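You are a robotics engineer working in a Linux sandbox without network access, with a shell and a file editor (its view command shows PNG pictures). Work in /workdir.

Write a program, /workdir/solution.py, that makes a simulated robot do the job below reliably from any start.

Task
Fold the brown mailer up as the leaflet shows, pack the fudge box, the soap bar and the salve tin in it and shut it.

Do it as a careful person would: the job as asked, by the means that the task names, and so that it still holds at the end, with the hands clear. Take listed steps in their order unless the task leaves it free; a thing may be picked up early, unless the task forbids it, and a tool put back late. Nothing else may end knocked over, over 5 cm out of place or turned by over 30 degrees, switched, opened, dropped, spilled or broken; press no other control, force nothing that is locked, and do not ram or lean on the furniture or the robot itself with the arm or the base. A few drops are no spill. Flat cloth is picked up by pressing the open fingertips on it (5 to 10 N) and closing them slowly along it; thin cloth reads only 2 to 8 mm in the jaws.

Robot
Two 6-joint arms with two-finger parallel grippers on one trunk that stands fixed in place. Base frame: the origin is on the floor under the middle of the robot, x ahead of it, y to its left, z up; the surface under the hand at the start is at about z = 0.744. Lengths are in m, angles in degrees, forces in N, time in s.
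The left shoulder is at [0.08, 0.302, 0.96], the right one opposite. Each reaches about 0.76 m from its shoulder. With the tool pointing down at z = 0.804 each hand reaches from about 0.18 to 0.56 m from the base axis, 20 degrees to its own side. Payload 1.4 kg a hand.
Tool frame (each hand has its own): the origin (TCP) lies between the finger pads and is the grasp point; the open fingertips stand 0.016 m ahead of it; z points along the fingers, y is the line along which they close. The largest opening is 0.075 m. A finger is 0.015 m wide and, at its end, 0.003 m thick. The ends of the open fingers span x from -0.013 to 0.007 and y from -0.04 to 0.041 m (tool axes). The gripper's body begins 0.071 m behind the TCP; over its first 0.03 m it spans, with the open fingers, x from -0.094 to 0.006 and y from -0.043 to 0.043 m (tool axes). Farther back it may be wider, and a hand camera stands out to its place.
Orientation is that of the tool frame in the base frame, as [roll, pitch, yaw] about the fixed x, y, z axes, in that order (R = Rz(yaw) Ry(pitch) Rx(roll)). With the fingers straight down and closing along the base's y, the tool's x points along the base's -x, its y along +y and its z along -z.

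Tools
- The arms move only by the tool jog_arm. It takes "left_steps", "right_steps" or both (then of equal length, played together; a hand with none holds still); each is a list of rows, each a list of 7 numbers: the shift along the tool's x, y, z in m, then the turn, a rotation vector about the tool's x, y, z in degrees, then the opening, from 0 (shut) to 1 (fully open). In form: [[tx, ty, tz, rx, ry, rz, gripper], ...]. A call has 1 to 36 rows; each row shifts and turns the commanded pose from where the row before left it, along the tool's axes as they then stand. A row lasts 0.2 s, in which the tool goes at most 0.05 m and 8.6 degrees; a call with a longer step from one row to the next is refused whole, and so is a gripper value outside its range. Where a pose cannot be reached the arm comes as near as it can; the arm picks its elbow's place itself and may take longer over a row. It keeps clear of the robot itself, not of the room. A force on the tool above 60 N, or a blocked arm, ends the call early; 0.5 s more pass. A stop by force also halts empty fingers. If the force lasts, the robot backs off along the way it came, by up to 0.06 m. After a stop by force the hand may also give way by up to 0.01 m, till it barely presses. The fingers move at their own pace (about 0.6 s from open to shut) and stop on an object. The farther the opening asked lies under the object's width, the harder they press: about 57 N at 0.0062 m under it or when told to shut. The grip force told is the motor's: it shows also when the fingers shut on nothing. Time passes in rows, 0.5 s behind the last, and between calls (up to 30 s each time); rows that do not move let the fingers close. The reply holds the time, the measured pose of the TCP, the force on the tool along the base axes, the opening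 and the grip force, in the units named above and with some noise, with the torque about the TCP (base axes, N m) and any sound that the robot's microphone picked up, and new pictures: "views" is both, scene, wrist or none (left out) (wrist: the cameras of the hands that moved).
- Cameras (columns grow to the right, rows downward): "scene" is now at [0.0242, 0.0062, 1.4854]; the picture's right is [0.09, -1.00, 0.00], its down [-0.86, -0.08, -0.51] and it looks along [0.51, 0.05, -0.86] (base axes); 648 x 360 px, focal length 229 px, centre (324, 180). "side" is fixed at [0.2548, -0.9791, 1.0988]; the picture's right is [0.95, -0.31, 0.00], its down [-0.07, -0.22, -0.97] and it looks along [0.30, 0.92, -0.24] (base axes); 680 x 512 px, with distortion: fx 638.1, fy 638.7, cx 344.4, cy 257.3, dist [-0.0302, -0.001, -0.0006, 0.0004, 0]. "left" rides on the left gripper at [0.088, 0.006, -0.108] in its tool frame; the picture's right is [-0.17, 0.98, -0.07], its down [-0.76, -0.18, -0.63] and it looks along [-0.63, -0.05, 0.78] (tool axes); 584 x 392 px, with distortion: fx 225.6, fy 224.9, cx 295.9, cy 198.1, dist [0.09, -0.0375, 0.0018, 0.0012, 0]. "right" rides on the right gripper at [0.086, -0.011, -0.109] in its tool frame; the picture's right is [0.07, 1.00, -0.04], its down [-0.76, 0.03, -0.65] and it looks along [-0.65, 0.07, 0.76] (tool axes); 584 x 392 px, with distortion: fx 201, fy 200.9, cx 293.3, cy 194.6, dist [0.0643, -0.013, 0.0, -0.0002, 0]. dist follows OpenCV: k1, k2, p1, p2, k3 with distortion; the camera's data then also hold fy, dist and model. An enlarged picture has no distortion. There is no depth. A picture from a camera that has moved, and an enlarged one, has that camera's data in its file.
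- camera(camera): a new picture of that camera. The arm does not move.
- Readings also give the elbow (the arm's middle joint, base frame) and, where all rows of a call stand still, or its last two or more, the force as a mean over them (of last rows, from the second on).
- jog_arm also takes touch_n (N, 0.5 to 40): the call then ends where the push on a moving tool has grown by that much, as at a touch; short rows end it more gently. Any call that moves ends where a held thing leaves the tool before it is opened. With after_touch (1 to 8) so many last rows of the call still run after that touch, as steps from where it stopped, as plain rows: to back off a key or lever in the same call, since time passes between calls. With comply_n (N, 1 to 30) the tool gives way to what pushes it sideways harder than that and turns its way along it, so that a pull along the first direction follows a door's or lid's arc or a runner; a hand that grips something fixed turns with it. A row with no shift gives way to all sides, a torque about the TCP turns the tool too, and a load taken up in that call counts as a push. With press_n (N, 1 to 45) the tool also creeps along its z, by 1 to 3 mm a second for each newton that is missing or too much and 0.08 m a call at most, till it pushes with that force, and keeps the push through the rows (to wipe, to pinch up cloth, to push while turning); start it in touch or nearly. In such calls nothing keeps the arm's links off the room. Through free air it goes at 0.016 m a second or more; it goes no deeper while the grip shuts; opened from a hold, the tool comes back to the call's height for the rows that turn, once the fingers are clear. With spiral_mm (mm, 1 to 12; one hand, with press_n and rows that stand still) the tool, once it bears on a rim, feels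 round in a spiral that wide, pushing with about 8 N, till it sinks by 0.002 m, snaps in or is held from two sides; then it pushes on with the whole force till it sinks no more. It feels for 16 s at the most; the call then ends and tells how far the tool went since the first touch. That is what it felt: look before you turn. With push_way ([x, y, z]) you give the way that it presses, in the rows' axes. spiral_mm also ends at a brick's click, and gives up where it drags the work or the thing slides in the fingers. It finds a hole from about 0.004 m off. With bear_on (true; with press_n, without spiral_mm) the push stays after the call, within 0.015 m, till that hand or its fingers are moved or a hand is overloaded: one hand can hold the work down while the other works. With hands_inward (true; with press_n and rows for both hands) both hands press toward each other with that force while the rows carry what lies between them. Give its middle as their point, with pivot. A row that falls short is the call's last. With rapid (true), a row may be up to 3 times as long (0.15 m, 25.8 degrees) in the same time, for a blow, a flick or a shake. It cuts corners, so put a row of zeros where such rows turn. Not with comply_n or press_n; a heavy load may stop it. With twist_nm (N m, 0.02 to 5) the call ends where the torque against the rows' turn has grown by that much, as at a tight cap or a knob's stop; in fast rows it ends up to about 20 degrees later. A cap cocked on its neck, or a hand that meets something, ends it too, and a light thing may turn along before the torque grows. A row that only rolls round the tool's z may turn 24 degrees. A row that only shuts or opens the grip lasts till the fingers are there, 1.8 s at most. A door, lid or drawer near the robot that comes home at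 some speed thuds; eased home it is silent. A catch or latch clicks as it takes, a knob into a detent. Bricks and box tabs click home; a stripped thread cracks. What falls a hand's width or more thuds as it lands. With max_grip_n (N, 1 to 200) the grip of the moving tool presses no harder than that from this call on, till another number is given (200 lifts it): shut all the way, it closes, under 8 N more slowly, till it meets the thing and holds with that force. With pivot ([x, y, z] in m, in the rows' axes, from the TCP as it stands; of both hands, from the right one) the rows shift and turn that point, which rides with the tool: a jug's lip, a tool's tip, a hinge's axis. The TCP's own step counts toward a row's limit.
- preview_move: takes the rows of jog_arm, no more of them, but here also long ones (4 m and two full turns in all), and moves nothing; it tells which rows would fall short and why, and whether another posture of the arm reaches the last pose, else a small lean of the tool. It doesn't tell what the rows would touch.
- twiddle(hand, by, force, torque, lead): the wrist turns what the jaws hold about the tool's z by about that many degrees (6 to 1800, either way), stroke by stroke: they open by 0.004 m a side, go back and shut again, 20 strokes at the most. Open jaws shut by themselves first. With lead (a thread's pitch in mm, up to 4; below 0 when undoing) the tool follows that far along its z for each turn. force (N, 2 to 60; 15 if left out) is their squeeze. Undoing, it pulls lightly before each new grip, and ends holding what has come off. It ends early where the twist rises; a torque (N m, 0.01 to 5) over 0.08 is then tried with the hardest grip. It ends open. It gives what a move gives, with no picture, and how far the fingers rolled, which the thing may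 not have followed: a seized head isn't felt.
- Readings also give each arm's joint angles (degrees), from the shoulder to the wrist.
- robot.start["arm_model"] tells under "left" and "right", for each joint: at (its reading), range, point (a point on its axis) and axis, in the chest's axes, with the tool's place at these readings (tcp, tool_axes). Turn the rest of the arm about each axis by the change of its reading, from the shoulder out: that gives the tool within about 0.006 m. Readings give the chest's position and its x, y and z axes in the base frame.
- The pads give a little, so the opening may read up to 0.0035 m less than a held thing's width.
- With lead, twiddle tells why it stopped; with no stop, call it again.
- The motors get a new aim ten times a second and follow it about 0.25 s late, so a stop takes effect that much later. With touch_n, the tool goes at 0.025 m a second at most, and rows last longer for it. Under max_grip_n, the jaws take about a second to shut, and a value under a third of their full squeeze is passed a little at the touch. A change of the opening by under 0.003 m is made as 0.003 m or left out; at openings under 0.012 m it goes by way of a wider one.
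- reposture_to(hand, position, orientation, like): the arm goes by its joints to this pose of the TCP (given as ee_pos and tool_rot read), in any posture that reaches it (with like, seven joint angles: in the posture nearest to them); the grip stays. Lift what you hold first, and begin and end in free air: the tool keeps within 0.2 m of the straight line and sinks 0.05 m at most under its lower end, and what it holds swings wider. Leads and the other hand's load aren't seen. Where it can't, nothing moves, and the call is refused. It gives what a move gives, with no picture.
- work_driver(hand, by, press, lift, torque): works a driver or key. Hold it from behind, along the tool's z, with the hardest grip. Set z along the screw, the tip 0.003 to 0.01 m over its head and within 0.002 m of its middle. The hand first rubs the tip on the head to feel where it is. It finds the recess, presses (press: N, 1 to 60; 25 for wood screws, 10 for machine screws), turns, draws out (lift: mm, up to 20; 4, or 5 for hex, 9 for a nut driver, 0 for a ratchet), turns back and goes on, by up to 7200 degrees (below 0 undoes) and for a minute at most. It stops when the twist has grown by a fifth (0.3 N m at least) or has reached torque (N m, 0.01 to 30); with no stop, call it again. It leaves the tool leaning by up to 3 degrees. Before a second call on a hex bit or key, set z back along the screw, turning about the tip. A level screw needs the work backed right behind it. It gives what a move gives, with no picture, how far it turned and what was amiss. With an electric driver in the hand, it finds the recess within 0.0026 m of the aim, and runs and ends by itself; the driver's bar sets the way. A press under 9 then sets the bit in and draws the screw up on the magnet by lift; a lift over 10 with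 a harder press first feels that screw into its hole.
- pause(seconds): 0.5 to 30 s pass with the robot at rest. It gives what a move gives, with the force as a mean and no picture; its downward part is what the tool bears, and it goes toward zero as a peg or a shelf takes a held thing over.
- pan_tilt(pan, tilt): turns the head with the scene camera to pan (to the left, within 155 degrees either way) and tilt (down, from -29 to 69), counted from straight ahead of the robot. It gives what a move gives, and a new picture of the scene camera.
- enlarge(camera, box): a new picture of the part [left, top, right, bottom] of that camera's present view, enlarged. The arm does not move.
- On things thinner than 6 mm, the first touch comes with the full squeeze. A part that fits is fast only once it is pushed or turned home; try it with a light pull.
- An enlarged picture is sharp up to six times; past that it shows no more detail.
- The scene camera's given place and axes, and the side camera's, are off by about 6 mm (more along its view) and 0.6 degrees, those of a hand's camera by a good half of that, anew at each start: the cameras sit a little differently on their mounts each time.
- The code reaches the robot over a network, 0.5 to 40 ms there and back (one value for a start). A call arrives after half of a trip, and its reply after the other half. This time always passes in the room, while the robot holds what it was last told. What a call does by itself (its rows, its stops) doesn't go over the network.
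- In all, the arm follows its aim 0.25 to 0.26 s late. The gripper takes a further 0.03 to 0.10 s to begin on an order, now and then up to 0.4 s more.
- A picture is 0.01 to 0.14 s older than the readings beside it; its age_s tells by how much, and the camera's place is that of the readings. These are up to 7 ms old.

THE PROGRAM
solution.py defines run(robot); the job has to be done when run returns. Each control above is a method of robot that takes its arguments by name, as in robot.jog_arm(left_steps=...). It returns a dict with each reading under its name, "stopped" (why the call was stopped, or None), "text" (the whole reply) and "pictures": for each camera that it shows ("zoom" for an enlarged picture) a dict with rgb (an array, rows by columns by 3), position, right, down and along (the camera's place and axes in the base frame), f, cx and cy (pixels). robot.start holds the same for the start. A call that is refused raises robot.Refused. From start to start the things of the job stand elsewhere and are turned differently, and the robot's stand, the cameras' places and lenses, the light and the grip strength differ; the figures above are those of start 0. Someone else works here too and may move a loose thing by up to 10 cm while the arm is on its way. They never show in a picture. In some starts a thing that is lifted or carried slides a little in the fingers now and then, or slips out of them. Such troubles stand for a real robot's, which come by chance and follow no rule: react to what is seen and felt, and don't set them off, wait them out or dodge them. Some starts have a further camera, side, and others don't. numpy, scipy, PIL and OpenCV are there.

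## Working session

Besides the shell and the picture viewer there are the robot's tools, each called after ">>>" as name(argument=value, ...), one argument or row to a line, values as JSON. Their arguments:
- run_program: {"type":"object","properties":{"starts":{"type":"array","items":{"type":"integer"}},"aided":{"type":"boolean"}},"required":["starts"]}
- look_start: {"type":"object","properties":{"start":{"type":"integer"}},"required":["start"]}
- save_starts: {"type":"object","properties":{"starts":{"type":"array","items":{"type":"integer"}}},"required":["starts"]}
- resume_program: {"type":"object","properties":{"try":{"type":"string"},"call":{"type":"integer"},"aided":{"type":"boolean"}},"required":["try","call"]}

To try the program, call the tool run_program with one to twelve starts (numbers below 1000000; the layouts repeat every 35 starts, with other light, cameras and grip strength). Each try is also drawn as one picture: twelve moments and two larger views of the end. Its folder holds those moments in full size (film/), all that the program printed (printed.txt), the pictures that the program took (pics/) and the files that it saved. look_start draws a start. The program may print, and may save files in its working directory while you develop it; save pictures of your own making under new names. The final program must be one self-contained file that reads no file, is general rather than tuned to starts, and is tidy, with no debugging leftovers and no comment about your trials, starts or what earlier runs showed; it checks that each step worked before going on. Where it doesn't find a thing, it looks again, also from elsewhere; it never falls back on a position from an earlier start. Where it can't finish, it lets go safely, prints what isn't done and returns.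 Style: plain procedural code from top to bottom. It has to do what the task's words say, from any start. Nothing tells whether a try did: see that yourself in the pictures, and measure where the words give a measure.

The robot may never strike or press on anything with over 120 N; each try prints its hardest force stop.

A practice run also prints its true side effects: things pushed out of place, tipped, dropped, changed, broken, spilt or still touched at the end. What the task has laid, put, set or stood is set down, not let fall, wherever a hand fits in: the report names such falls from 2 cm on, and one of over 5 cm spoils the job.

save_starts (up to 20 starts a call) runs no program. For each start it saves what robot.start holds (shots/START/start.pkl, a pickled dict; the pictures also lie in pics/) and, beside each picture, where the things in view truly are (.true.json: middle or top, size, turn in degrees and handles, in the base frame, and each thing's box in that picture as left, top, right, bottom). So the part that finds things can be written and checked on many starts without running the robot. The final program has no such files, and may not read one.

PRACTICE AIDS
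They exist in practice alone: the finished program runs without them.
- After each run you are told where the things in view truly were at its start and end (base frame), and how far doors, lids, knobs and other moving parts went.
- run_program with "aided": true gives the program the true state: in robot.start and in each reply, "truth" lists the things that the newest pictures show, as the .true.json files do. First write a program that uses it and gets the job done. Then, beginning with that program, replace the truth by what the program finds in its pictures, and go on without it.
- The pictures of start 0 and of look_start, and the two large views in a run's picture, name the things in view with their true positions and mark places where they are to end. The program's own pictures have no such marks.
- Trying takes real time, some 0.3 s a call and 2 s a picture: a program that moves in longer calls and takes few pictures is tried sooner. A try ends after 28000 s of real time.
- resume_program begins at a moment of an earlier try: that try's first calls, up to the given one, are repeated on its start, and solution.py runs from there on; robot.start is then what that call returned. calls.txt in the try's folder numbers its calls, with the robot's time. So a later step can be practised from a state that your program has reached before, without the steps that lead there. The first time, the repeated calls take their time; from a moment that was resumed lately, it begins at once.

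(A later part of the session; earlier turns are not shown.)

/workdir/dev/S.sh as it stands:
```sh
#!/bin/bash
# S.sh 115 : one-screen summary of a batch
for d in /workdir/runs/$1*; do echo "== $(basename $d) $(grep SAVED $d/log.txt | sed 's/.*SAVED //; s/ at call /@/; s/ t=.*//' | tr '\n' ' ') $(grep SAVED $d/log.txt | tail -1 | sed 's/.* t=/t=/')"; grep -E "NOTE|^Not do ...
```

>>> run_program(
  starts=[104,161,119,96,78,122,123,124,125,127,128,129],
  aided=true,
)

```text
start 104: the program ran to its end; ended at 676 s after 640 calls; force stops 0; side effects: none; picture: runs/149_start104/film.png
truly, at the start (base frame, m): brown mailer middle [0.324, -0.068, 0.745], turned -114.0 degrees; fudge box middle [0.53, 0.135, 0.754], turned 119.0 degrees; brown mailer inside top [0.327, -0.069, 0.747], turned -114.0 degrees; soap bar middle [0.232, 0.282, 0.754], turned 13.0 degrees; salve tin middle [0.334, -0.379, 0.754], turned 82.0 degrees; brown mailer right back ear middle [0.356, -0.215, 0.745], turned to 0.0 degrees (shut 90.0, open 0.0); brown mailer left front ear middle [0.291, 0.08, 0.745], turned to -0.0 degrees (shut 90.0, open 0.0); brown mailer right outer wall middle [0.27, -0.187, 0.745], turned to -0.0 degrees (shut 90.0, open 0.0); brown mailer left wall top middle [0.392, 0.085, 0.745], turned to 0.0 degrees (shut 90.0, open 0.0); brown mailer left outer wall middle [0.377, 0.052, 0.745], turned to -0.0 degrees (shut 90.0, open 0.0); brown mailer right wall top middle [0.255, -0.22, 0.745], turned to 0.0 degrees (shut 90.0, open 0.0); brown mailer left inner wall middle [0.406, 0.117, 0.745], turned to 0.0 degrees (shut 90.0, open 0.0); brown mailer right lid wing middle [0.444, -0.244, 0.745], turned to 0.0 degrees (shut 90.0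, open 0.0); brown mailer right inner wall middle [0.241, -0.252, 0.745], turned to 0.0 degrees (shut 90.0, open 0.0); brown mailer back wall middle [0.407, -0.105, 0.745], turned to -0.0 degrees (shut 90.0, open 0.0); brown mailer front wall middle [0.24, -0.03, 0.745], turned to 0.0 degrees (shut 90.0, open 0.0)
truly, at the end (base frame, m): brown mailer middle [0.406, -0.006, 0.745], turned -90.0 degrees; fudge box middle [0.403, 0.049, 0.757], turned -180.0 degrees; brown mailer inside top [0.41, -0.006, 0.747], turned -90.0 degrees; soap bar middle [0.412, -0.062, 0.757], turned 1.0 degrees; salve tin middle [0.334, -0.379, 0.754], turned 82.0 degrees
truly, parts that move: brown mailer right back ear turns from 90 (shut) to 0 (open) degrees: 0 at the start, -74.1 to 153.2 on the way, 89.5 at the end; brown mailer left front ear turns from 90 (shut) to 0 (open) degrees: -0 at the start, -75.2 to 158.7 on the way, 89.5 at the end; brown mailer right outer wall turns from 90 (shut) to 0 (open) degrees: -0 at the start, -0 to 90.4 on the way, 89.6 at the end; brown mailer left wall top turns from 90 (shut) to 0 (open) degrees: 0 at the start, 0 to 91.7 on the way, 87 at the end; brown mailer left outer wall turns from 90 (shut) to 0 (open) degrees: -0 at the start, -0 to 90.4 on the way, 89.6 at the end; brown mailer right wall top turns from 90 (shut) to 0 (open) degrees: 0 at the start, -0.4 to 87.3 on the way, 86.8 at the end; brown mailer left inner wall turns from 90 (shut) to 0 (open) degrees: 0 at the start, 0 to 101.8 on the way, 92.3 at the end; brown mailer right lid wing turns from 90 (shut) to 0 (open) degrees: 0 at the start, 0 to 0.1 on the way, -0 at the end
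FAILED packed 527 t=635 RuntimeError('the salve tin cannot be packed') ['pack_goods:91']
FAILED packed 581 t=653 RuntimeError('the salve tin cannot be packed') ['pack_goods:91']
FAILED packed 635 t=672 RuntimeError('the salve tin cannot be packed') ['pack_goods:91']

start 161: the program ran to its end; ended at 1249 s after 1027 calls; force stops 0; side effects: none; picture: runs/149_start161/film.png
truly, at the start (base frame, m): brown mailer middle [0.35, 0.004, 0.747], turned -20.0 degrees; fudge box middle [0.211, 0.454, 0.755], turned 101.0 degrees; brown mailer inside top [0.352, 0.008, 0.748], turned -20.0 degrees; soap bar middle [0.352, 0.498, 0.756], turned 28.0 degrees; salve tin middle [0.279, -0.23, 0.755], turned -153.0 degrees; brown mailer left outer wall middle [0.228, 0.05, 0.747], turned to -0.0 degrees (shut 90.0, open 0.0); brown mailer left front ear middle [0.205, -0.038, 0.747], turned to -0.0 degrees (shut 90.0, open 0.0); brown mailer left wall top middle [0.194, 0.063, 0.747], turned to -0.0 degrees (shut 90.0, open 0.0); brown mailer front wall middle [0.319, -0.081, 0.747], turned to 0.0 degrees (shut 90.0, open 0.0); brown mailer left inner wall middle [0.161, 0.075, 0.747], turned to -0.0 degrees (shut 90.0, open 0.0); brown mailer left back ear middle [0.268, 0.131, 0.747], turned to 0.0 degrees (shut 90.0, open 0.0); brown mailer back wall middle [0.382, 0.09, 0.747], turned to -0.0 degrees (shut 90.0, open 0.0); brown mailer left lid wing middle [0.31, 0.214, 0.747], turned to 0.0 degrees (shut 90.0, open 0.0); brown mailer right front ear middle [0.433, -0.122, 0.747], turned to -0.0 degrees (shut 90.0, open 0.0); brown mailer right outer wall middle [0.473, -0.041, 0.747], turned to -0.0 degrees (shut 90.0, open 0.0); brown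 mailer tuck flap middle [0.444, 0.255, 0.747], turned to -0.0 degrees (shut 90.0, open 0.0)
truly, at the end (base frame, m): brown mailer middle [0.438, -0.012, 0.747], turned -88.0 degrees; fudge box middle [0.438, 0.056, 0.758], turned 0.0 degrees; soap bar middle [0.439, -0.06, 0.759], turned 1.0 degrees; salve tin middle [0.435, 0.004, 0.758], turned -72.0 degrees
truly, parts that move: brown mailer left outer wall turns from 90 (shut) to 0 (open) degrees: -0 at the start, -0 to 90.4 on the way, 89.6 at the end; brown mailer left front ear turns from 90 (shut) to 0 (open) degrees: -0 at the start, -76.7 to 162.8 on the way, 89.6 at the end; brown mailer left wall top turns from 90 (shut) to 0 (open) degrees: -0 at the start, -0 to 98.8 on the way, 92.8 at the end; brown mailer front wall turns from 90 (shut) to 0 (open) degrees: 0 at the start, 0 to 160.7 on the way, 89.4 at the end; brown mailer left inner wall turns from 90 (shut) to 0 (open) degrees: -0 at the start, -0 to 110.3 on the way, 86.6 at the end; brown mailer left back ear turns from 90 (shut) to 0 (open) degrees: 0 at the start, -42.2 to 153.7 on the way, 89.5 at the end; brown mailer back wall turns from 90 (shut) to 0 (open) degrees: -0 at the start, -0 to 152.8 on the way, 90.6 at the end; brown mailer left lid wing turns from 90 (shut) to 0 (open) degrees: 0 at the start, 0 to 158.5 on the way, 91 at the end
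FAILED shut 788 t=919 RuntimeError('the lid does not stay shut') ['shut_lid:133']
FAILED shut 905 t=1081 RuntimeError('the lid does not stay shut') ['shut_lid:133']
FAILED shut 1022 t=1245 RuntimeError('the lid does not stay shut') ['shut_lid:133']

start 119: the program ran to its end; ended at 610 s after 446 calls; force stops 0; side effects: none; picture: runs/149_start119/film.png
truly, at the start (base frame, m): brown mailer middle [0.372, 0.01, 0.747], turned -43.0 degrees; fudge box middle [0.382, 0.267, 0.756], turned -124.0 degrees; brown mailer inside top [0.374, 0.013, 0.748], turned -43.0 degrees; soap bar middle [0.338, 0.542, 0.755], turned 157.0 degrees; salve tin middle [0.351, -0.258, 0.755], turned -55.0 degrees; brown mailer front wall middle [0.309, -0.056, 0.747], turned to 0.0 degrees (shut 90.0, open 0.0); brown mailer left front ear middle [0.222, 0.027, 0.747], turned to -0.0 degrees (shut 90.0, open 0.0); brown mailer left back ear middle [0.345, 0.159, 0.747], turned to 0.0 degrees (shut 90.0, open 0.0); brown mailer left lid wing middle [0.415, 0.219, 0.747], turned to 0.0 degrees (shut 90.0, open 0.0); brown mailer left inner wall middle [0.224, 0.148, 0.747], turned to 0.0 degrees (shut 90.0, open 0.0); brown mailer left wall top middle [0.25, 0.124, 0.747], turned to -0.0 degrees (shut 90.0, open 0.0); brown mailer right front ear middle [0.399, -0.138, 0.747], turned to -0.0 degrees (shut 90.0, open 0.0); brown mailer left outer wall middle [0.276, 0.1, 0.747], turned to -0.0 degrees (shut 90.0, open 0.0); brown mailer right outer wall middle [0.468, -0.079, 0.747], turned to -0.0 degrees (shut 90.0, open 0.0); brown mailer back wall middle [0.434, 0.077, 0.747], turned to -0.0 degrees (shut 90.0, open 0.0); brown mailer right wall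 top middle [0.494, -0.103, 0.747], turned to 0.0 degrees (shut 90.0, open 0.0)
truly, at the end (base frame, m): brown mailer middle [0.409, -0.015, 0.747], turned -91.0 degrees; fudge box middle [0.364, 0.392, 0.756], turned -124.0 degrees; brown mailer inside top [0.413, -0.015, 0.749], turned -91.0 degrees; soap bar middle [0.338, 0.542, 0.755], turned 157.0 degrees; salve tin middle [0.316, -0.339, 0.755], turned -55.0 degrees
truly, parts that move: brown mailer front wall turns from 90 (shut) to 0 (open) degrees: 0 at the start, 0 to 159.6 on the way, 88.2 at the end; brown mailer left front ear turns from 90 (shut) to 0 (open) degrees: -0 at the start, -73.1 to 152.2 on the way, 88 at the end; brown mailer left back ear turns from 90 (shut) to 0 (open) degrees: 0 at the start, -72.8 to 152.4 on the way, 85.2 at the end; brown mailer left lid wing turns from 90 (shut) to 0 (open) degrees: 0 at the start, 0 to 0.2 on the way, 0.2 at the end; brown mailer left inner wall turns from 90 (shut) to 0 (open) degrees: 0 at the start, 0 to 72.7 on the way, 40.3 at the end; brown mailer left wall top turns from 90 (shut) to 0 (open) degrees: -0 at the start, -0 to 74.7 on the way, 42.3 at the end; brown mailer right front ear turns from 90 (shut) to 0 (open) degrees: -0 at the start, -73.1 to 157.1 on the way, 90.8 at the end; brown mailer left outer wall turns from 90 (shut) to 0 (open) degrees: -0 at the start, -0 to 90.4 on the way, 49.6 at the end
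FAILED box 376 t=516 Refused('row 1 steps farther than a row can; nothing moved') ['fold_sides:188', 'roll_side:133', 'work:61', 'move:52', 'move:260', 'call:9', 'call:196', 'call:68']
FAILED box 406 t=556 RuntimeError('the left inner wall did not go over the ears') ['fold_sides:188', 'roll_side:135']
FAILED box 436 t=597 RuntimeError('the left inner wall did not go over the ears') ['fold_sides:188', 'roll_side:135']

start 96: the program ran to its end; ended at 775 s after 612 calls; force stops 0; side effects: none; picture: runs/149_start96/film.png
truly, at the start (base frame, m): brown mailer middle [0.376, 0.077, 0.737], turned -64.0 degrees; fudge box middle [0.344, 0.386, 0.746], turned -169.0 degrees; brown mailer inside top [0.38, 0.079, 0.738], turned -64.0 degrees; soap bar middle [0.383, 0.308, 0.746], turned 23.0 degrees; salve tin middle [0.487, -0.283, 0.746], turned 120.0 degrees; brown mailer left wall top middle [0.303, 0.227, 0.737], turned to 0.0 degrees (shut 90.0, open 0.0); brown mailer left outer wall middle [0.318, 0.194, 0.737], turned to -0.0 degrees (shut 90.0, open 0.0); brown mailer left inner wall middle [0.287, 0.258, 0.737], turned to 0.0 degrees (shut 90.0, open 0.0); brown mailer right front ear middle [0.349, -0.072, 0.737], turned to -0.0 degrees (shut 90.0, open 0.0); brown mailer left back ear middle [0.404, 0.225, 0.737], turned to 0.0 degrees (shut 90.0, open 0.0); brown mailer front wall middle [0.294, 0.037, 0.737], turned to 0.0 degrees (shut 90.0, open 0.0); brown mailer left front ear middle [0.242, 0.146, 0.737], turned to -0.0 degrees (shut 90.0, open 0.0); brown mailer right outer wall middle [0.434, -0.041, 0.737], turned to -0.0 degrees (shut 90.0, open 0.0); brown mailer left lid wing middle [0.491, 0.257, 0.737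], turned to 0.0 degrees (shut 90.0, open 0.0); brown mailer right wall top middle [0.45, -0.073, 0.737], turned to 0.0 degrees (shut 90.0, open 0.0); brown mailer back wall middle [0.458, 0.117, 0.737], turned to -0.0 degrees (shut 90.0, open 0.0)
truly, at the end (base frame, m): brown mailer middle [0.412, -0.01, 0.737], turned -91.0 degrees; soap bar middle [0.421, -0.068, 0.749], turned 0.0 degrees
truly, parts that move: brown mailer left wall top turns from 90 (shut) to 0 (open) degrees: 0 at the start, 0 to 83.4 on the way, 83 at the end; brown mailer left outer wall turns from 90 (shut) to 0 (open) degrees: -0 at the start, -0 to 90.4 on the way, 89.6 at the end; brown mailer left inner wall turns from 90 (shut) to 0 (open) degrees: 0 at the start, 0 to 111.4 on the way, 96.4 at the end; brown mailer right front ear turns from 90 (shut) to 0 (open) degrees: -0 at the start, -73.9 to 157.7 on the way, 89.5 at the end; brown mailer left back ear turns from 90 (shut) to 0 (open) degrees: 0 at the start, -70.9 to 158.1 on the way, 89.5 at the end; brown mailer front wall turns from 90 (shut) to 0 (open) degrees: 0 at the start, 0 to 160 on the way, 89.2 at the end; brown mailer left front ear turns from 90 (shut) to 0 (open) degrees: -0 at the start, -73.9 to 154.5 on the way, 89.5 at the end; brown mailer right outer wall turns from 90 (shut) to 0 (open) degrees: -0 at the start, -0 to 90.4 on the way, 89.6 at the end

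start 78: the program ran to its end; ended at 783 s after 620 calls; force stops 0; side effects: none; picture: runs/149_start78/film.png
truly, at the start (base frame, m): brown mailer middle [0.368, 0.042, 0.74], turned 1.0 degrees; fudge box middle [0.269, 0.497, 0.75], turned 164.0 degrees; brown mailer inside top [0.368, 0.046, 0.742], turned 1.0 degrees; soap bar middle [0.511, 0.309, 0.749], turned 45.0 degrees; salve tin middle [0.492, -0.259, 0.748], turned 139.0 degrees; brown mailer lid middle [0.364, 0.223, 0.74], turned to -0.0 degrees (shut 90.0, open 0.0); brown mailer left lid wing middle [0.253, 0.222, 0.74], turned to 0.0 degrees (shut 90.0, open 0.0); brown mailer tuck flap middle [0.363, 0.31, 0.74], turned to -0.0 degrees (shut 90.0, open 0.0); brown mailer back wall middle [0.366, 0.134, 0.74], turned to -0.0 degrees (shut 90.0, open 0.0); brown mailer left back ear middle [0.245, 0.13, 0.74], turned to 0.0 degrees (shut 90.0, open 0.0); brown mailer right lid wing middle [0.476, 0.226, 0.74], turned to 0.0 degrees (shut 90.0, open 0.0); brown mailer right back ear middle [0.487, 0.134, 0.74], turned to 0.0 degrees (shut 90.0, open 0.0); brown mailer left outer wall middle [0.237, 0.04, 0.74], turned to -0.0 degrees (shut 90.0, open 0.0); brown mailer left wall top middle [0.201, 0.039, 0.74], turned to -0.0 degrees (shut 90.0, open 0.0); brown mailer left inner wall middle [0.166, 0.038, 0.74], turned to -0.0 degrees (shut 90.0, open 0.0); brown mailer right outer wall middle [0.499, 0.044, 0.74], turned to -0.0 degrees (shut 90.0, open 0.0)
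truly, at the end (base frame, m): brown mailer middle [0.407, -0.003, 0.74], turned -90.0 degrees; soap bar middle [0.408, -0.06, 0.752], turned 2.0 degrees; salve tin middle [0.411, -0.002, 0.751], turned -133.0 degrees
truly, parts that move: brown mailer lid turns from 90 (shut) to 0 (open) degrees: -0 at the start, -20.8 to 91.1 on the way, 91.1 at the end; brown mailer left lid wing turns from 90 (shut) to 0 (open) degrees: 0 at the start, 0 to 158 on the way, 90.9 at the end; brown mailer tuck flap turns from 90 (shut) to 0 (open) degrees: -0 at the start, -0 to 121.1 on the way, 88.5 at the end; brown mailer back wall turns from 90 (shut) to 0 (open) degrees: -0 at the start, -0 to 159.5 on the way, 91.2 at the end; brown mailer left back ear turns from 90 (shut) to 0 (open) degrees: 0 at the start, -69.2 to 152.7 on the way, 90.1 at the end; brown mailer right lid wing turns from 90 (shut) to 0 (open) degrees: 0 at the start, 0 to 159 on the way, 91.5 at the end; brown mailer right back ear turns from 90 (shut) to 0 (open) degrees: 0 at the start, -69.2 to 150.4 on the way, 89.5 at the end; brown mailer left outer wall turns from 90 (shut) to 0 (open) degrees: -0 at the start, -0 to 90.4 on the way, 89.6 at the end

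start 122: the program ran to its end; ended at 1059 s after 795 calls; force stops 0; side effects: none; picture: runs/149_start122/film.png
truly, at the start (base frame, m): brown mailer middle [0.471, 0.052, 0.734], turned 28.0 degrees; fudge box middle [0.383, -0.356, 0.743], turned 105.0 degrees; brown mailer inside top [0.469, 0.056, 0.736], turned 28.0 degrees; soap bar middle [0.279, 0.362, 0.743], turned 143.0 degrees; salve tin middle [0.481, 0.369, 0.742], turned 43.0 degrees; brown mailer lid middle [0.386, 0.213, 0.734], turned to -0.0 degrees (shut 90.0, open 0.0); brown mailer tuck flap middle [0.346, 0.289, 0.734], turned to -0.0 degrees (shut 90.0, open 0.0); brown mailer left lid wing middle [0.288, 0.161, 0.734], turned to 0.0 degrees (shut 90.0, open 0.0); brown mailer left inner wall middle [0.292, -0.042, 0.734], turned to 0.0 degrees (shut 90.0, open 0.0); brown mailer back wall middle [0.428, 0.133, 0.734], turned to -0.0 degrees (shut 90.0, open 0.0); brown mailer left wall top middle [0.323, -0.026, 0.734], turned to 0.0 degrees (shut 90.0, open 0.0); brown mailer left back ear middle [0.321, 0.075, 0.734], turned to 0.0 degrees (shut 90.0, open 0.0); brown mailer left outer wall middle [0.355, -0.009, 0.734], turned to -0.0 degrees (shut 90.0, open 0.0); brown mailer right lid wing middle [0.484, 0.265, 0.734], turned to 0.0 degrees (shut 90.0, open 0.0); brown mailer left front ear middle [0.405, -0.084, 0.734], turned to -0.0 degrees (shut 90.0, open 0.0); brown mailer right back ear middle [0.536, 0.188, 0.734], turned to 0.0 degrees (shut 90.0, open 0.0)
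truly, at the end (base frame, m): brown mailer middle [0.465, 0.032, 0.734], turned -71.0 degrees; fudge box middle [0.453, 0.1, 0.746], turned -161.0 degrees; brown mailer inside top [0.468, 0.033, 0.736], turned -71.0 degrees; soap bar middle [0.491, 0.016, 0.746], turned -162.0 degrees; salve tin middle [0.486, 0.064, 0.745], turned 117.0 degrees
truly, parts that move: brown mailer lid turns from 90 (shut) to 0 (open) degrees: -0 at the start, -15.8 to 76.6 on the way, 75.8 at the end; brown mailer tuck flap turns from 90 (shut) to 0 (open) degrees: -0 at the start, -0 to 120.1 on the way, 100.4 at the end; brown mailer left lid wing turns from 90 (shut) to 0 (open) degrees: 0 at the start, 0 to 160.5 on the way, 89.4 at the end; brown mailer left inner wall turns from 90 (shut) to 0 (open) degrees: 0 at the start, 0 to 114.4 on the way, 88.3 at the end; brown mailer back wall turns from 90 (shut) to 0 (open) degrees: -0 at the start, -0 to 160.9 on the way, 90.7 at the end; brown mailer left wall top turns from 90 (shut) to 0 (open) degrees: 0 at the start, 0 to 98.7 on the way, 91.1 at the end; brown mailer left back ear turns from 90 (shut) to 0 (open) degrees: 0 at the start, -73.3 to 156.1 on the way, 89.5 at the end; brown mailer left outer wall turns from 90 (shut) to 0 (open) degrees: -0 at the start, -0 to 90.4 on the way, 89.6 at the end
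FAILED shut 670 t=873 RuntimeError('the lid does not stay shut') ['shut_lid:133']
FAILED shut 730 t=964 RuntimeError('the lid does not stay shut') ['shut_lid:133']
FAILED shut 790 t=1054 RuntimeError('the lid does not stay shut') ['shut_lid:133']

start 123: the program ran to its end; ended at 769 s after 621 calls; force stops 0; side effects: none; picture: runs/149_start123/film.png
truly, at the start (base frame, m): brown mailer middle [0.463, 0.053, 0.749], turned -71.0 degrees; fudge box middle [0.469, 0.457, 0.758], turned 138.0 degrees; brown mailer inside top [0.467, 0.054, 0.751], turned -71.0 degrees; soap bar middle [0.375, 0.368, 0.758], turned -24.0 degrees; salve tin middle [0.316, -0.119, 0.758], turned -11.0 degrees; brown mailer front wall middle [0.377, 0.023, 0.749], turned to 0.0 degrees (shut 90.0, open 0.0); brown mailer right front ear middle [0.417, -0.091, 0.749], turned to -0.0 degrees (shut 90.0, open 0.0); brown mailer left front ear middle [0.338, 0.138, 0.749], turned to -0.0 degrees (shut 90.0, open 0.0); brown mailer left inner wall middle [0.397, 0.244, 0.749], turned to 0.0 degrees (shut 90.0, open 0.0); brown mailer left wall top middle [0.408, 0.211, 0.749], turned to 0.0 degrees (shut 90.0, open 0.0); brown mailer left outer wall middle [0.42, 0.177, 0.749], turned to -0.0 degrees (shut 90.0, open 0.0); brown mailer right outer wall middle [0.506, -0.071, 0.749], turned to -0.0 degrees (shut 90.0, open 0.0); brown mailer left back ear middle [0.508, 0.197, 0.749], turned to 0.0 degrees (shut 90.0, open 0.0); brown mailer right wall top middle [0.517, -0.105, 0.749], turned to 0.0 degrees (shut 90.0, open 0.0); brown mailer right inner wall middle [0.529, -0.138, 0.749], turned to 0.0 degrees (shut 90.0, open 0.0); brown mailer back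 wall middle [0.549, 0.083, 0.749], turned to -0.0 degrees (shut 90.0, open 0.0)
truly, at the end (base frame, m): brown mailer middle [0.414, -0.006, 0.749], turned -90.0 degrees; soap bar middle [0.413, -0.06, 0.761], turned -1.0 degrees
truly, parts that move: brown mailer front wall turns from 90 (shut) to 0 (open) degrees: 0 at the start, 0 to 160.4 on the way, 89.3 at the end; brown mailer right front ear turns from 90 (shut) to 0 (open) degrees: -0 at the start, -75.3 to 162.9 on the way, 89.5 at the end; brown mailer left front ear turns from 90 (shut) to 0 (open) degrees: -0 at the start, -75.3 to 162.8 on the way, 89.6 at the end; brown mailer left inner wall turns from 90 (shut) to 0 (open) degrees: 0 at the start, 0 to 120.5 on the way, 85.9 at the end; brown mailer left wall top turns from 90 (shut) to 0 (open) degrees: 0 at the start, 0 to 98.5 on the way, 93.4 at the end; brown mailer left outer wall turns from 90 (shut) to 0 (open) degrees: -0 at the start, -0 to 90.5 on the way, 89.6 at the end; brown mailer right outer wall turns from 90 (shut) to 0 (open) degrees: -0 at the start, -0 to 90.4 on the way, 89.6 at the end; brown mailer left back ear turns from 90 (shut) to 0 (open) degrees: 0 at the start, -30.1 to 157.5 on the way, 89.5 at the end

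start 124: the program ran to its end; ended at 767 s after 611 calls; force stops 0; side effects: none; picture: runs/149_start124/film.png
truly, at the start (base frame, m): brown mailer middle [0.289, 0.083, 0.751], turned -101.0 degrees; fudge box middle [0.486, 0.25, 0.76], turned 44.0 degrees; brown mailer inside top [0.293, 0.083, 0.753], turned -101.0 degrees; soap bar middle [0.413, 0.383, 0.76], turned 19.0 degrees; salve tin middle [0.346, -0.368, 0.758], turned -161.0 degrees; brown mailer right outer wall middle [0.265, -0.045, 0.751], turned to -0.0 degrees (shut 90.0, open 0.0); brown mailer left outer wall middle [0.313, 0.212, 0.751], turned to -0.0 degrees (shut 90.0, open 0.0); brown mailer left wall top middle [0.32, 0.247, 0.751], turned to 0.0 degrees (shut 90.0, open 0.0); brown mailer right wall top middle [0.259, -0.081, 0.751], turned to 0.0 degrees (shut 90.0, open 0.0); brown mailer left inner wall middle [0.326, 0.282, 0.751], turned to 0.0 degrees (shut 90.0, open 0.0); brown mailer left back ear middle [0.4, 0.186, 0.751], turned to 0.0 degrees (shut 90.0, open 0.0); brown mailer right inner wall middle [0.252, -0.115, 0.751], turned to 0.0 degrees (shut 90.0, open 0.0); brown mailer right front ear middle [0.179, -0.019, 0.751], turned to -0.0 degrees (shut 90.0, open 0.0); brown mailer right back ear middle [0.356, -0.052, 0.751], turned to 0.0 degrees (shut 90.0, open 0.0); brown mailer left front ear middle [0.223, 0.219, 0.751], turned to -0.0 degrees (shut 90.0, open 0.0); brown mailer front wall middle [0.2, 0.1, 0.751], turned to 0.0 degrees (shut 90.0, open 0.0)
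truly, at the end (base frame, m): brown mailer middle [0.409, -0.01, 0.751], turned -90.0 degrees; soap bar middle [0.417, -0.067, 0.763], turned 0.0 degrees
truly, parts that move: brown mailer right outer wall turns from 90 (shut) to 0 (open) degrees: -0 at the start, -0 to 90.4 on the way, 89.6 at the end; brown mailer left outer wall turns from 90 (shut) to 0 (open) degrees: -0 at the start, -0 to 90.4 on the way, 89.6 at the end; brown mailer left wall top turns from 90 (shut) to 0 (open) degrees: 0 at the start, 0 to 98.1 on the way, 85.4 at the end; brown mailer right wall top turns from 90 (shut) to 0 (open) degrees: 0 at the start, -0.5 to 96.1 on the way, 91.7 at the end; brown mailer left inner wall turns from 90 (shut) to 0 (open) degrees: 0 at the start, 0 to 107.9 on the way, 94 at the end; brown mailer left back ear turns from 90 (shut) to 0 (open) degrees: 0 at the start, -72.3 to 154.4 on the way, 89.6 at the end; brown mailer right inner wall turns from 90 (shut) to 0 (open) degrees: 0 at the start, -0.1 to 112.3 on the way, 87.7 at the end; brown mailer right front ear turns from 90 (shut) to 0 (open) degrees: -0 at the start, -75.3 to 156.9 on the way, 89.5 at the end

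start 125: the program ran to its end; ended at 738 s after 587 calls; force stops 0; side effects: none; picture: runs/149_start125/film.png
truly, at the start (base frame, m): brown mailer middle [0.483, 0.014, 0.74], turned -59.0 degrees; fudge box middle [0.517, 0.261, 0.749], turned 97.0 degrees; brown mailer inside top [0.486, 0.016, 0.742], turned -59.0 degrees; soap bar middle [0.696, 0.271, 0.749], turned 2.0 degrees; salve tin middle [0.539, -0.289, 0.748], turned 110.0 degrees; brown mailer left inner wall middle [0.378, 0.187, 0.74], turned to 0.0 degrees (shut 90.0, open 0.0); brown mailer left wall top middle [0.396, 0.157, 0.74], turned to 0.0 degrees (shut 90.0, open 0.0); brown mailer left outer wall middle [0.415, 0.126, 0.74], turned to -0.0 degrees (shut 90.0, open 0.0); brown mailer left front ear middle [0.343, 0.071, 0.74], turned to -0.0 degrees (shut 90.0, open 0.0); brown mailer front wall middle [0.405, -0.033, 0.74], turned to 0.0 degrees (shut 90.0, open 0.0); brown mailer left back ear middle [0.497, 0.164, 0.74], turned to 0.0 degrees (shut 90.0, open 0.0); brown mailer right front ear middle [0.468, -0.136, 0.74], turned to -0.0 degrees (shut 90.0, open 0.0); brown mailer left lid wing middle [0.581, 0.203, 0.74], turned to 0.0 degrees (shut 90.0, open 0.0); brown mailer back wall middle [0.561, 0.062, 0.74], turned to -0.0 degrees (shut 90.0, open 0.0); brown mailer right outer wall middle [0.551, -0.098, 0.74], turned to -0.0 degrees (shut 90.0, open 0.0); brown mailer right wall top middle [0.569, -0.129, 0.74], turned to 0.0 degrees (shut 90.0, open 0.0)
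truly, at the end (base frame, m): brown mailer middle [0.409, 0.005, 0.74], turned -89.0 degrees; soap bar middle [0.414, -0.05, 0.752], turned 2.0 degrees; salve tin middle [0.412, 0.008, 0.751], turned 173.0 degrees
truly, parts that move: brown mailer left inner wall turns from 90 (shut) to 0 (open) degrees: 0 at the start, 0 to 119.7 on the way, 88.4 at the end; brown mailer left wall top turns from 90 (shut) to 0 (open) degrees: 0 at the start, 0 to 94.1 on the way, 90.9 at the end; brown mailer left outer wall turns from 90 (shut) to 0 (open) degrees: -0 at the start, -1.3 to 90.4 on the way, 89.6 at the end; brown mailer left front ear turns from 90 (shut) to 0 (open) degrees: -0 at the start, -74 to 154 on the way, 89.5 at the end; brown mailer front wall turns from 90 (shut) to 0 (open) degrees: 0 at the start, 0 to 160.3 on the way, 89.3 at the end; brown mailer left back ear turns from 90 (shut) to 0 (open) degrees: 0 at the start, -73.4 to 151.4 on the way, 89.5 at the end; brown mailer right front ear turns from 90 (shut) to 0 (open) degrees: -0 at the start, -74 to 151.7 on the way, 89.5 at the end; brown mailer left lid wing turns from 90 (shut) to 0 (open) degrees: 0 at the start, 0 to 160.5 on the way, 92.2 at the end

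start 127: the program ran to its end; ended at 799 s after 632 calls; force stops 0; side effects: none; picture: runs/149_start127/film.png
truly, at the start (base frame, m): brown mailer middle [0.429, -0.048, 0.733], turned 60.0 degrees; fudge box middle [0.386, 0.473, 0.742], turned 120.0 degrees; brown mailer inside top [0.426, -0.046, 0.734], turned 60.0 degrees; soap bar middle [0.32, 0.276, 0.741], turned -49.0 degrees; salve tin middle [0.387, -0.388, 0.741], turned 168.0 degrees; brown mailer left back ear middle [0.29, -0.107, 0.733], turned to 0.0 degrees (shut 90.0, open 0.0); brown mailer left outer wall middle [0.363, -0.161, 0.733], turned to -0.0 degrees (shut 90.0, open 0.0); brown mailer left wall top middle [0.345, -0.192, 0.733], turned to 0.0 degrees (shut 90.0, open 0.0); brown mailer back wall middle [0.35, -0.002, 0.733], turned to -0.0 degrees (shut 90.0, open 0.0); brown mailer left lid wing middle [0.216, -0.052, 0.733], turned to 0.0 degrees (shut 90.0, open 0.0); brown mailer right lid wing middle [0.328, 0.14, 0.733], turned to 0.0 degrees (shut 90.0, open 0.0); brown mailer left inner wall middle [0.327, -0.222, 0.733], turned to 0.0 degrees (shut 90.0, open 0.0); brown mailer lid middle [0.273, 0.044, 0.733], turned to -0.0 degrees (shut 90.0, open 0.0); brown mailer left front ear middle [0.446, -0.198, 0.733], turned to -0.0 degrees (shut 90.0, open 0.0); brown mailer right back ear middle [0.413, 0.102, 0.733], turned to 0.0 degrees (shut 90.0, open 0.0); brown mailer tuck flap middle [0.198, 0.087, 0.733], turned to -0.0 degrees (shut 90.0, open 0.0)
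truly, at the end (base frame, m): brown mailer middle [0.408, 0.002, 0.733], turned -90.0 degrees; soap bar middle [0.411, -0.057, 0.744], turned 1.0 degrees; salve tin middle [0.412, 0.002, 0.744], turned -115.0 degrees
truly, parts that move: brown mailer left back ear turns from 90 (shut) to 0 (open) degrees: 0 at the start, -73.5 to 152.2 on the way, 89.5 at the end; brown mailer left outer wall turns from 90 (shut) to 0 (open) degrees: -0 at the start, -0 to 90.4 on the way, 89.6 at the end; brown mailer left wall top turns from 90 (shut) to 0 (open) degrees: 0 at the start, -0.1 to 87.2 on the way, 86.5 at the end; brown mailer back wall turns from 90 (shut) to 0 (open) degrees: -0 at the start, -0 to 161 on the way, 91.1 at the end; brown mailer left lid wing turns from 90 (shut) to 0 (open) degrees: 0 at the start, 0 to 160.1 on the way, 92.2 at the end; brown mailer right lid wing turns from 90 (shut) to 0 (open) degrees: 0 at the start, 0 to 157.2 on the way, 90.3 at the end; brown mailer left inner wall turns from 90 (shut) to 0 (open) degrees: 0 at the start, -0.2 to 113.7 on the way, 92.8 at the end; brown mailer lid turns from 90 (shut) to 0 (open) degrees: -0 at the start, -15.9 to 91.2 on the way, 91.1 at the end

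start 128: the program ran to its end; ended at 634 s after 469 calls; force stops 0; side effects: none; picture: runs/149_start128/film.png
truly, at the start (base frame, m): brown mailer middle [0.354, -0.068, 0.742], turned -50.0 degrees; fudge box middle [0.342, 0.247, 0.751], turned 0.0 degrees; brown mailer inside top [0.357, -0.065, 0.743], turned -50.0 degrees; soap bar middle [0.491, 0.288, 0.75], turned -92.0 degrees; salve tin middle [0.345, -0.321, 0.749], turned -9.0 degrees; brown mailer front wall middle [0.285, -0.127, 0.742], turned to 0.0 degrees (shut 90.0, open 0.0); brown mailer left front ear middle [0.207, -0.034, 0.742], turned to -0.0 degrees (shut 90.0, open 0.0); brown mailer left outer wall middle [0.269, 0.032, 0.742], turned to -0.0 degrees (shut 90.0, open 0.0); brown mailer left wall top middle [0.246, 0.059, 0.742], turned to -0.0 degrees (shut 90.0, open 0.0); brown mailer left inner wall middle [0.223, 0.086, 0.742], turned to -0.0 degrees (shut 90.0, open 0.0); brown mailer right front ear middle [0.364, -0.218, 0.742], turned to -0.0 degrees (shut 90.0, open 0.0); brown mailer back wall middle [0.424, -0.008, 0.742], turned to -0.0 degrees (shut 90.0, open 0.0); brown mailer left back ear middle [0.344, 0.083, 0.742], turned to 0.0 degrees (shut 90.0, open 0.0); brown mailer right outer wall middle [0.439, -0.167, 0.742], turned to -0.0 degrees (shut 90.0, open 0.0); brown mailer right wall top middle [0.462, -0.195, 0.742], turned to 0.0 degrees (shut 90.0, open 0.0); brown mailer right back ear middle [0.501, -0.101, 0.742], turned to 0.0 degrees (shut 90.0, open 0.0)
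truly, at the end (base frame, m): brown mailer middle [0.412, 0.007, 0.742], turned -92.0 degrees; fudge box middle [0.284, 0.398, 0.751], turned 60.0 degrees; brown mailer inside top [0.416, 0.007, 0.743], turned -92.0 degrees; soap bar middle [0.402, 0.441, 0.75], turned -72.0 degrees; salve tin middle [0.345, -0.321, 0.749], turned -9.0 degrees
truly, parts that move: brown mailer front wall turns from 90 (shut) to 0 (open) degrees: 0 at the start, 0 to 160.7 on the way, 88.2 at the end; brown mailer left front ear turns from 90 (shut) to 0 (open) degrees: -0 at the start, -76.3 to 158.6 on the way, 88.4 at the end; brown mailer left outer wall turns from 90 (shut) to 0 (open) degrees: -0 at the start, -0 to 90.4 on the way, 24 at the end; brown mailer left wall top turns from 90 (shut) to 0 (open) degrees: -0 at the start, -0 to 89.8 on the way, 50.8 at the end; brown mailer left inner wall turns from 90 (shut) to 0 (open) degrees: -0 at the start, -0 to 39.6 on the way, 22.6 at the end; brown mailer right front ear turns from 90 (shut) to 0 (open) degrees: -0 at the start, -76.3 to 160.1 on the way, 88.6 at the end; brown mailer back wall turns from 90 (shut) to 0 (open) degrees: -0 at the start, -0 to 161.8 on the way, 88.5 at the end; brown mailer left back ear turns from 90 (shut) to 0 (open) degrees: 0 at the start, -76 to 156.9 on the way, 88 at the end
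FAILED box 321 t=456 RuntimeError('the left inner wall did not go over the ears') ['fold_sides:188', 'roll_side:135']
FAILED box 351 t=499 Refused('row 1 steps farther than a row can; nothing moved') ['fold_sides:188', 'roll_side:133', 'work:61', 'move:52', 'move:260', 'call:9', 'call:196', 'call:68']
FAILED box 461 t=623 RuntimeError('the left outer wall does not come up') ['fold_sides:188', 'raise_side:114']

start 129: the program ran to its end; ended at 735 s after 588 calls; force stops 0; side effects: none; picture: runs/149_start129/film.png
truly, at the start (base frame, m): brown mailer middle [0.372, 0.004, 0.732], turned -42.0 degrees; fudge box middle [0.382, 0.309, 0.741], turned 169.0 degrees; brown mailer inside top [0.375, 0.007, 0.734], turned -42.0 degrees; soap bar middle [0.286, 0.228, 0.741], turned 62.0 degrees; salve tin middle [0.25, -0.271, 0.74], turned -87.0 degrees; brown mailer front wall middle [0.312, -0.064, 0.732], turned to 0.0 degrees (shut 90.0, open 0.0); brown mailer left front ear middle [0.222, 0.017, 0.732], turned to -0.0 degrees (shut 90.0, open 0.0); brown mailer left back ear middle [0.341, 0.152, 0.732], turned to 0.0 degrees (shut 90.0, open 0.0); brown mailer left wall top middle [0.247, 0.115, 0.732], turned to 0.0 degrees (shut 90.0, open 0.0); brown mailer left outer wall middle [0.274, 0.091, 0.732], turned to -0.0 degrees (shut 90.0, open 0.0); brown mailer left inner wall middle [0.221, 0.138, 0.732], turned to 0.0 degrees (shut 90.0, open 0.0); brown mailer left lid wing middle [0.41, 0.214, 0.732], turned to 0.0 degrees (shut 90.0, open 0.0); brown mailer right front ear middle [0.403, -0.144, 0.732], turned to -0.0 degrees (shut 90.0, open 0.0); brown mailer back wall middle [0.433, 0.073, 0.732], turned to -0.0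 degrees (shut 90.0, open 0.0); brown mailer right outer wall middle [0.47, -0.083, 0.732], turned to -0.0 degrees (shut 90.0, open 0.0); brown mailer lid middle [0.493, 0.14, 0.732], turned to -0.0 degrees (shut 90.0, open 0.0)
truly, at the end (base frame, m): brown mailer middle [0.41, -0.001, 0.732], turned -90.0 degrees; soap bar middle [0.415, -0.055, 0.744], turned 1.0 degrees; salve tin middle [0.413, 0.002, 0.743], turned -167.0 degrees
truly, parts that move: brown mailer front wall turns from 90 (shut) to 0 (open) degrees: 0 at the start, 0 to 160.4 on the way, 89.4 at the end; brown mailer left front ear turns from 90 (shut) to 0 (open) degrees: -0 at the start, -75.8 to 162.7 on the way, 89.6 at the end; brown mailer left back ear turns from 90 (shut) to 0 (open) degrees: 0 at the start, -34.1 to 149.2 on the way, 89.5 at the end; brown mailer left wall top turns from 90 (shut) to 0 (open) degrees: 0 at the start, 0 to 98.2 on the way, 89.6 at the end; brown mailer left outer wall turns from 90 (shut) to 0 (open) degrees: -0 at the start, -0 to 90.4 on the way, 89.6 at the end; brown mailer left inner wall turns from 90 (shut) to 0 (open) degrees: 0 at the start, 0 to 120.1 on the way, 89.7 at the end; brown mailer left lid wing turns from 90 (shut) to 0 (open) degrees: 0 at the start, 0 to 154.6 on the way, 89.1 at the end; brown mailer right front ear turns from 90 (shut) to 0 (open) degrees: -0 at the start, -75.8 to 162.4 on the way, 89.5 at the end
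```

```bash
cd /workdir; sed -i 's/grep SAVED $d\/log.txt | sed .s\/SAVED \/\//grep SAVED $d\/log.txt | sed '"'"'s\/.*SAVED \/\//' dev/S.sh; dev/S.sh 149 3
```

```text
== 149_start104 cal@61 clear@99 laid@151 front@182 back@218 ears@305 box@422  t=570 real=1366
Not done: packing the goods, folding the lid's wings, shutting the lid.
   goods [('fudge', [-56, -2, 13], -90, 0), ('soap', [55, 7, 13], 91, 0), ('salve', [372, -72, 10], 172, 0)]
== 149_start119 cal@61 clear@98 laid@189 front@220 back@257 ears@336  t=461 real=966
374 NOTE ['stopped in row 24 (left hand): the held thing left the tool; the commanded pose is now the measured one'] stopped in row 24 (left hand): th
Not done: rolling the side walls over them, packing the goods, folding the lid's wings, shutting the lid.
== 149_start122 cal@61 clear@96 laid@140 front@172 back@208 ears@287 box@407 packed@503 wings@562  t=712 real=1708
604 NOTE ['the left forearm leant on something, up to 10 N'] None
Not done: shutting the lid.
   goods [('fudge', [-55, 1, 13], -89, 0), ('soap', [60, 0, 13], -82, 0), ('salve', [-1, 1, 12], 176, 0)]
== 149_start123 cal@61 clear@85 laid@127 front@158 back@205 ears@292 box@409 packed@514 wings@573 shut@621  t=769 real=1878
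   goods [('fudge', [-58, -2, 13], -90, 0), ('soap', [55, -1, 13], 88, 0), ('salve', [-2, 1, 13], 158, 0)]
     fw=89 lwt=93 rwt=93 bw=91 l=91 t=88
== 149_start124 cal@61 clear@85 laid@134 front@170 back@209 ears@296 box@413 packed@504 wings@563 shut@611  t=767 real=1908
   goods [('fudge', [-53, 1, 13], 90, 0), ('soap', [57, 8, 13], 90, 0), ('salve', [1, 7, 11], 6, 0)]
     lwt=85 rwt=92 fw=89 bw=91 l=91 t=88
== 149_start125 cal@61 clear@85 laid@120 front@151 back@188 ears@267 box@390 packed@480 wings@539 shut@587  t=738 real=1762
   goods [('fudge', [-59, 2, 13], 90, 0), ('soap', [55, 4, 13], 91, 0), ('salve', [-3, 3, 12], -97, 0)]
     lwt=91 fw=89 bw=91 rwt=93 l=91 t=88
== 149_start127 cal@61 clear@93 laid@144 front@184 back@220 ears@299 box@419 packed@525 wings@584 shut@632  t=799 real=1959
   goods [('fudge', [-58, 0, 14], 88, 0), ('soap', [59, 2, 13], 91, 0), ('salve', [0, 3, 13], -25, 0)]
     lwt=86 bw=91 l=91 t=88 rwt=86 fw=89
== 149_start128 cal@61 clear@98 laid@124 front@156 back@194 ears@281  t=402 real=909
349 NOTE ['stopped in row 17 (left hand): the held thing left the tool; the commanded pose is now the measured one'] stopped in row 17 (left hand): th
Not done: rolling the side walls over them, packing the goods, folding the lid's wings, shutting the lid.
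== 149_start129 cal@61 clear@99 laid@123 front@153 back@200 ears@279 box@390 packed@481 wings@540 shut@588  t=735 real=1727
   goods [('fudge', [-57, 3, 13], -91, 0), ('soap', [54, 4, 13], 91, 0), ('salve', [-3, 3, 12], -78, 0)]
     fw=89 lwt=90 bw=91 l=91 t=88 rwt=94
== 149_start161 cal@61 clear@90 laid@101 front@169 back@209 ears@288 box@402 packed@598 wings@694  t=779 real=1971
440 NOTE ['stopped in row 3 (left hand): the held thing left the tool; the commanded pose is now the measured one'] stopped in row 3 (left hand): the 
470 NOTE ['stopped in row 3 (left hand): the held thing left the tool; the commanded pose is now the measured one'] stopped in row 3 (left hand): the 
Not done: shutting the lid.
   goods [('fudge', [-57, -1, 13], 90, 0), ('soap', [55, 1, 14], 90, 0), ('salve', [-2, 0, 13], 19, 0)]
== 149_start78 cal@61 clear@98 laid@117 front@153 back@189 ears@276 box@408 packed@514 wings@573 shut@620  t=783 real=2018
   goods [('fudge', [-57, -3, 14], 89, 0), ('soap', [56, 1, 13], 92, 0), ('salve', [-1, 4, 12], -43, 0)]
     l=91 t=88 bw=91 lwt=91 fw=89 rwt=88
== 149_start96 cal@61 clear@99 laid@132 front@169 back@206 ears@285 box@411 packed@506 wings@565 shut@612  t=775 real=1898
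   goods [('fudge', [-57, 2, 13], -90, 0), ('soap', [58, 8, 13], 90, 0), ('salve', [0, 3, 13], -81, 0)]
     lwt=83 fw=89 rwt=93 bw=91 l=91 t=88
```

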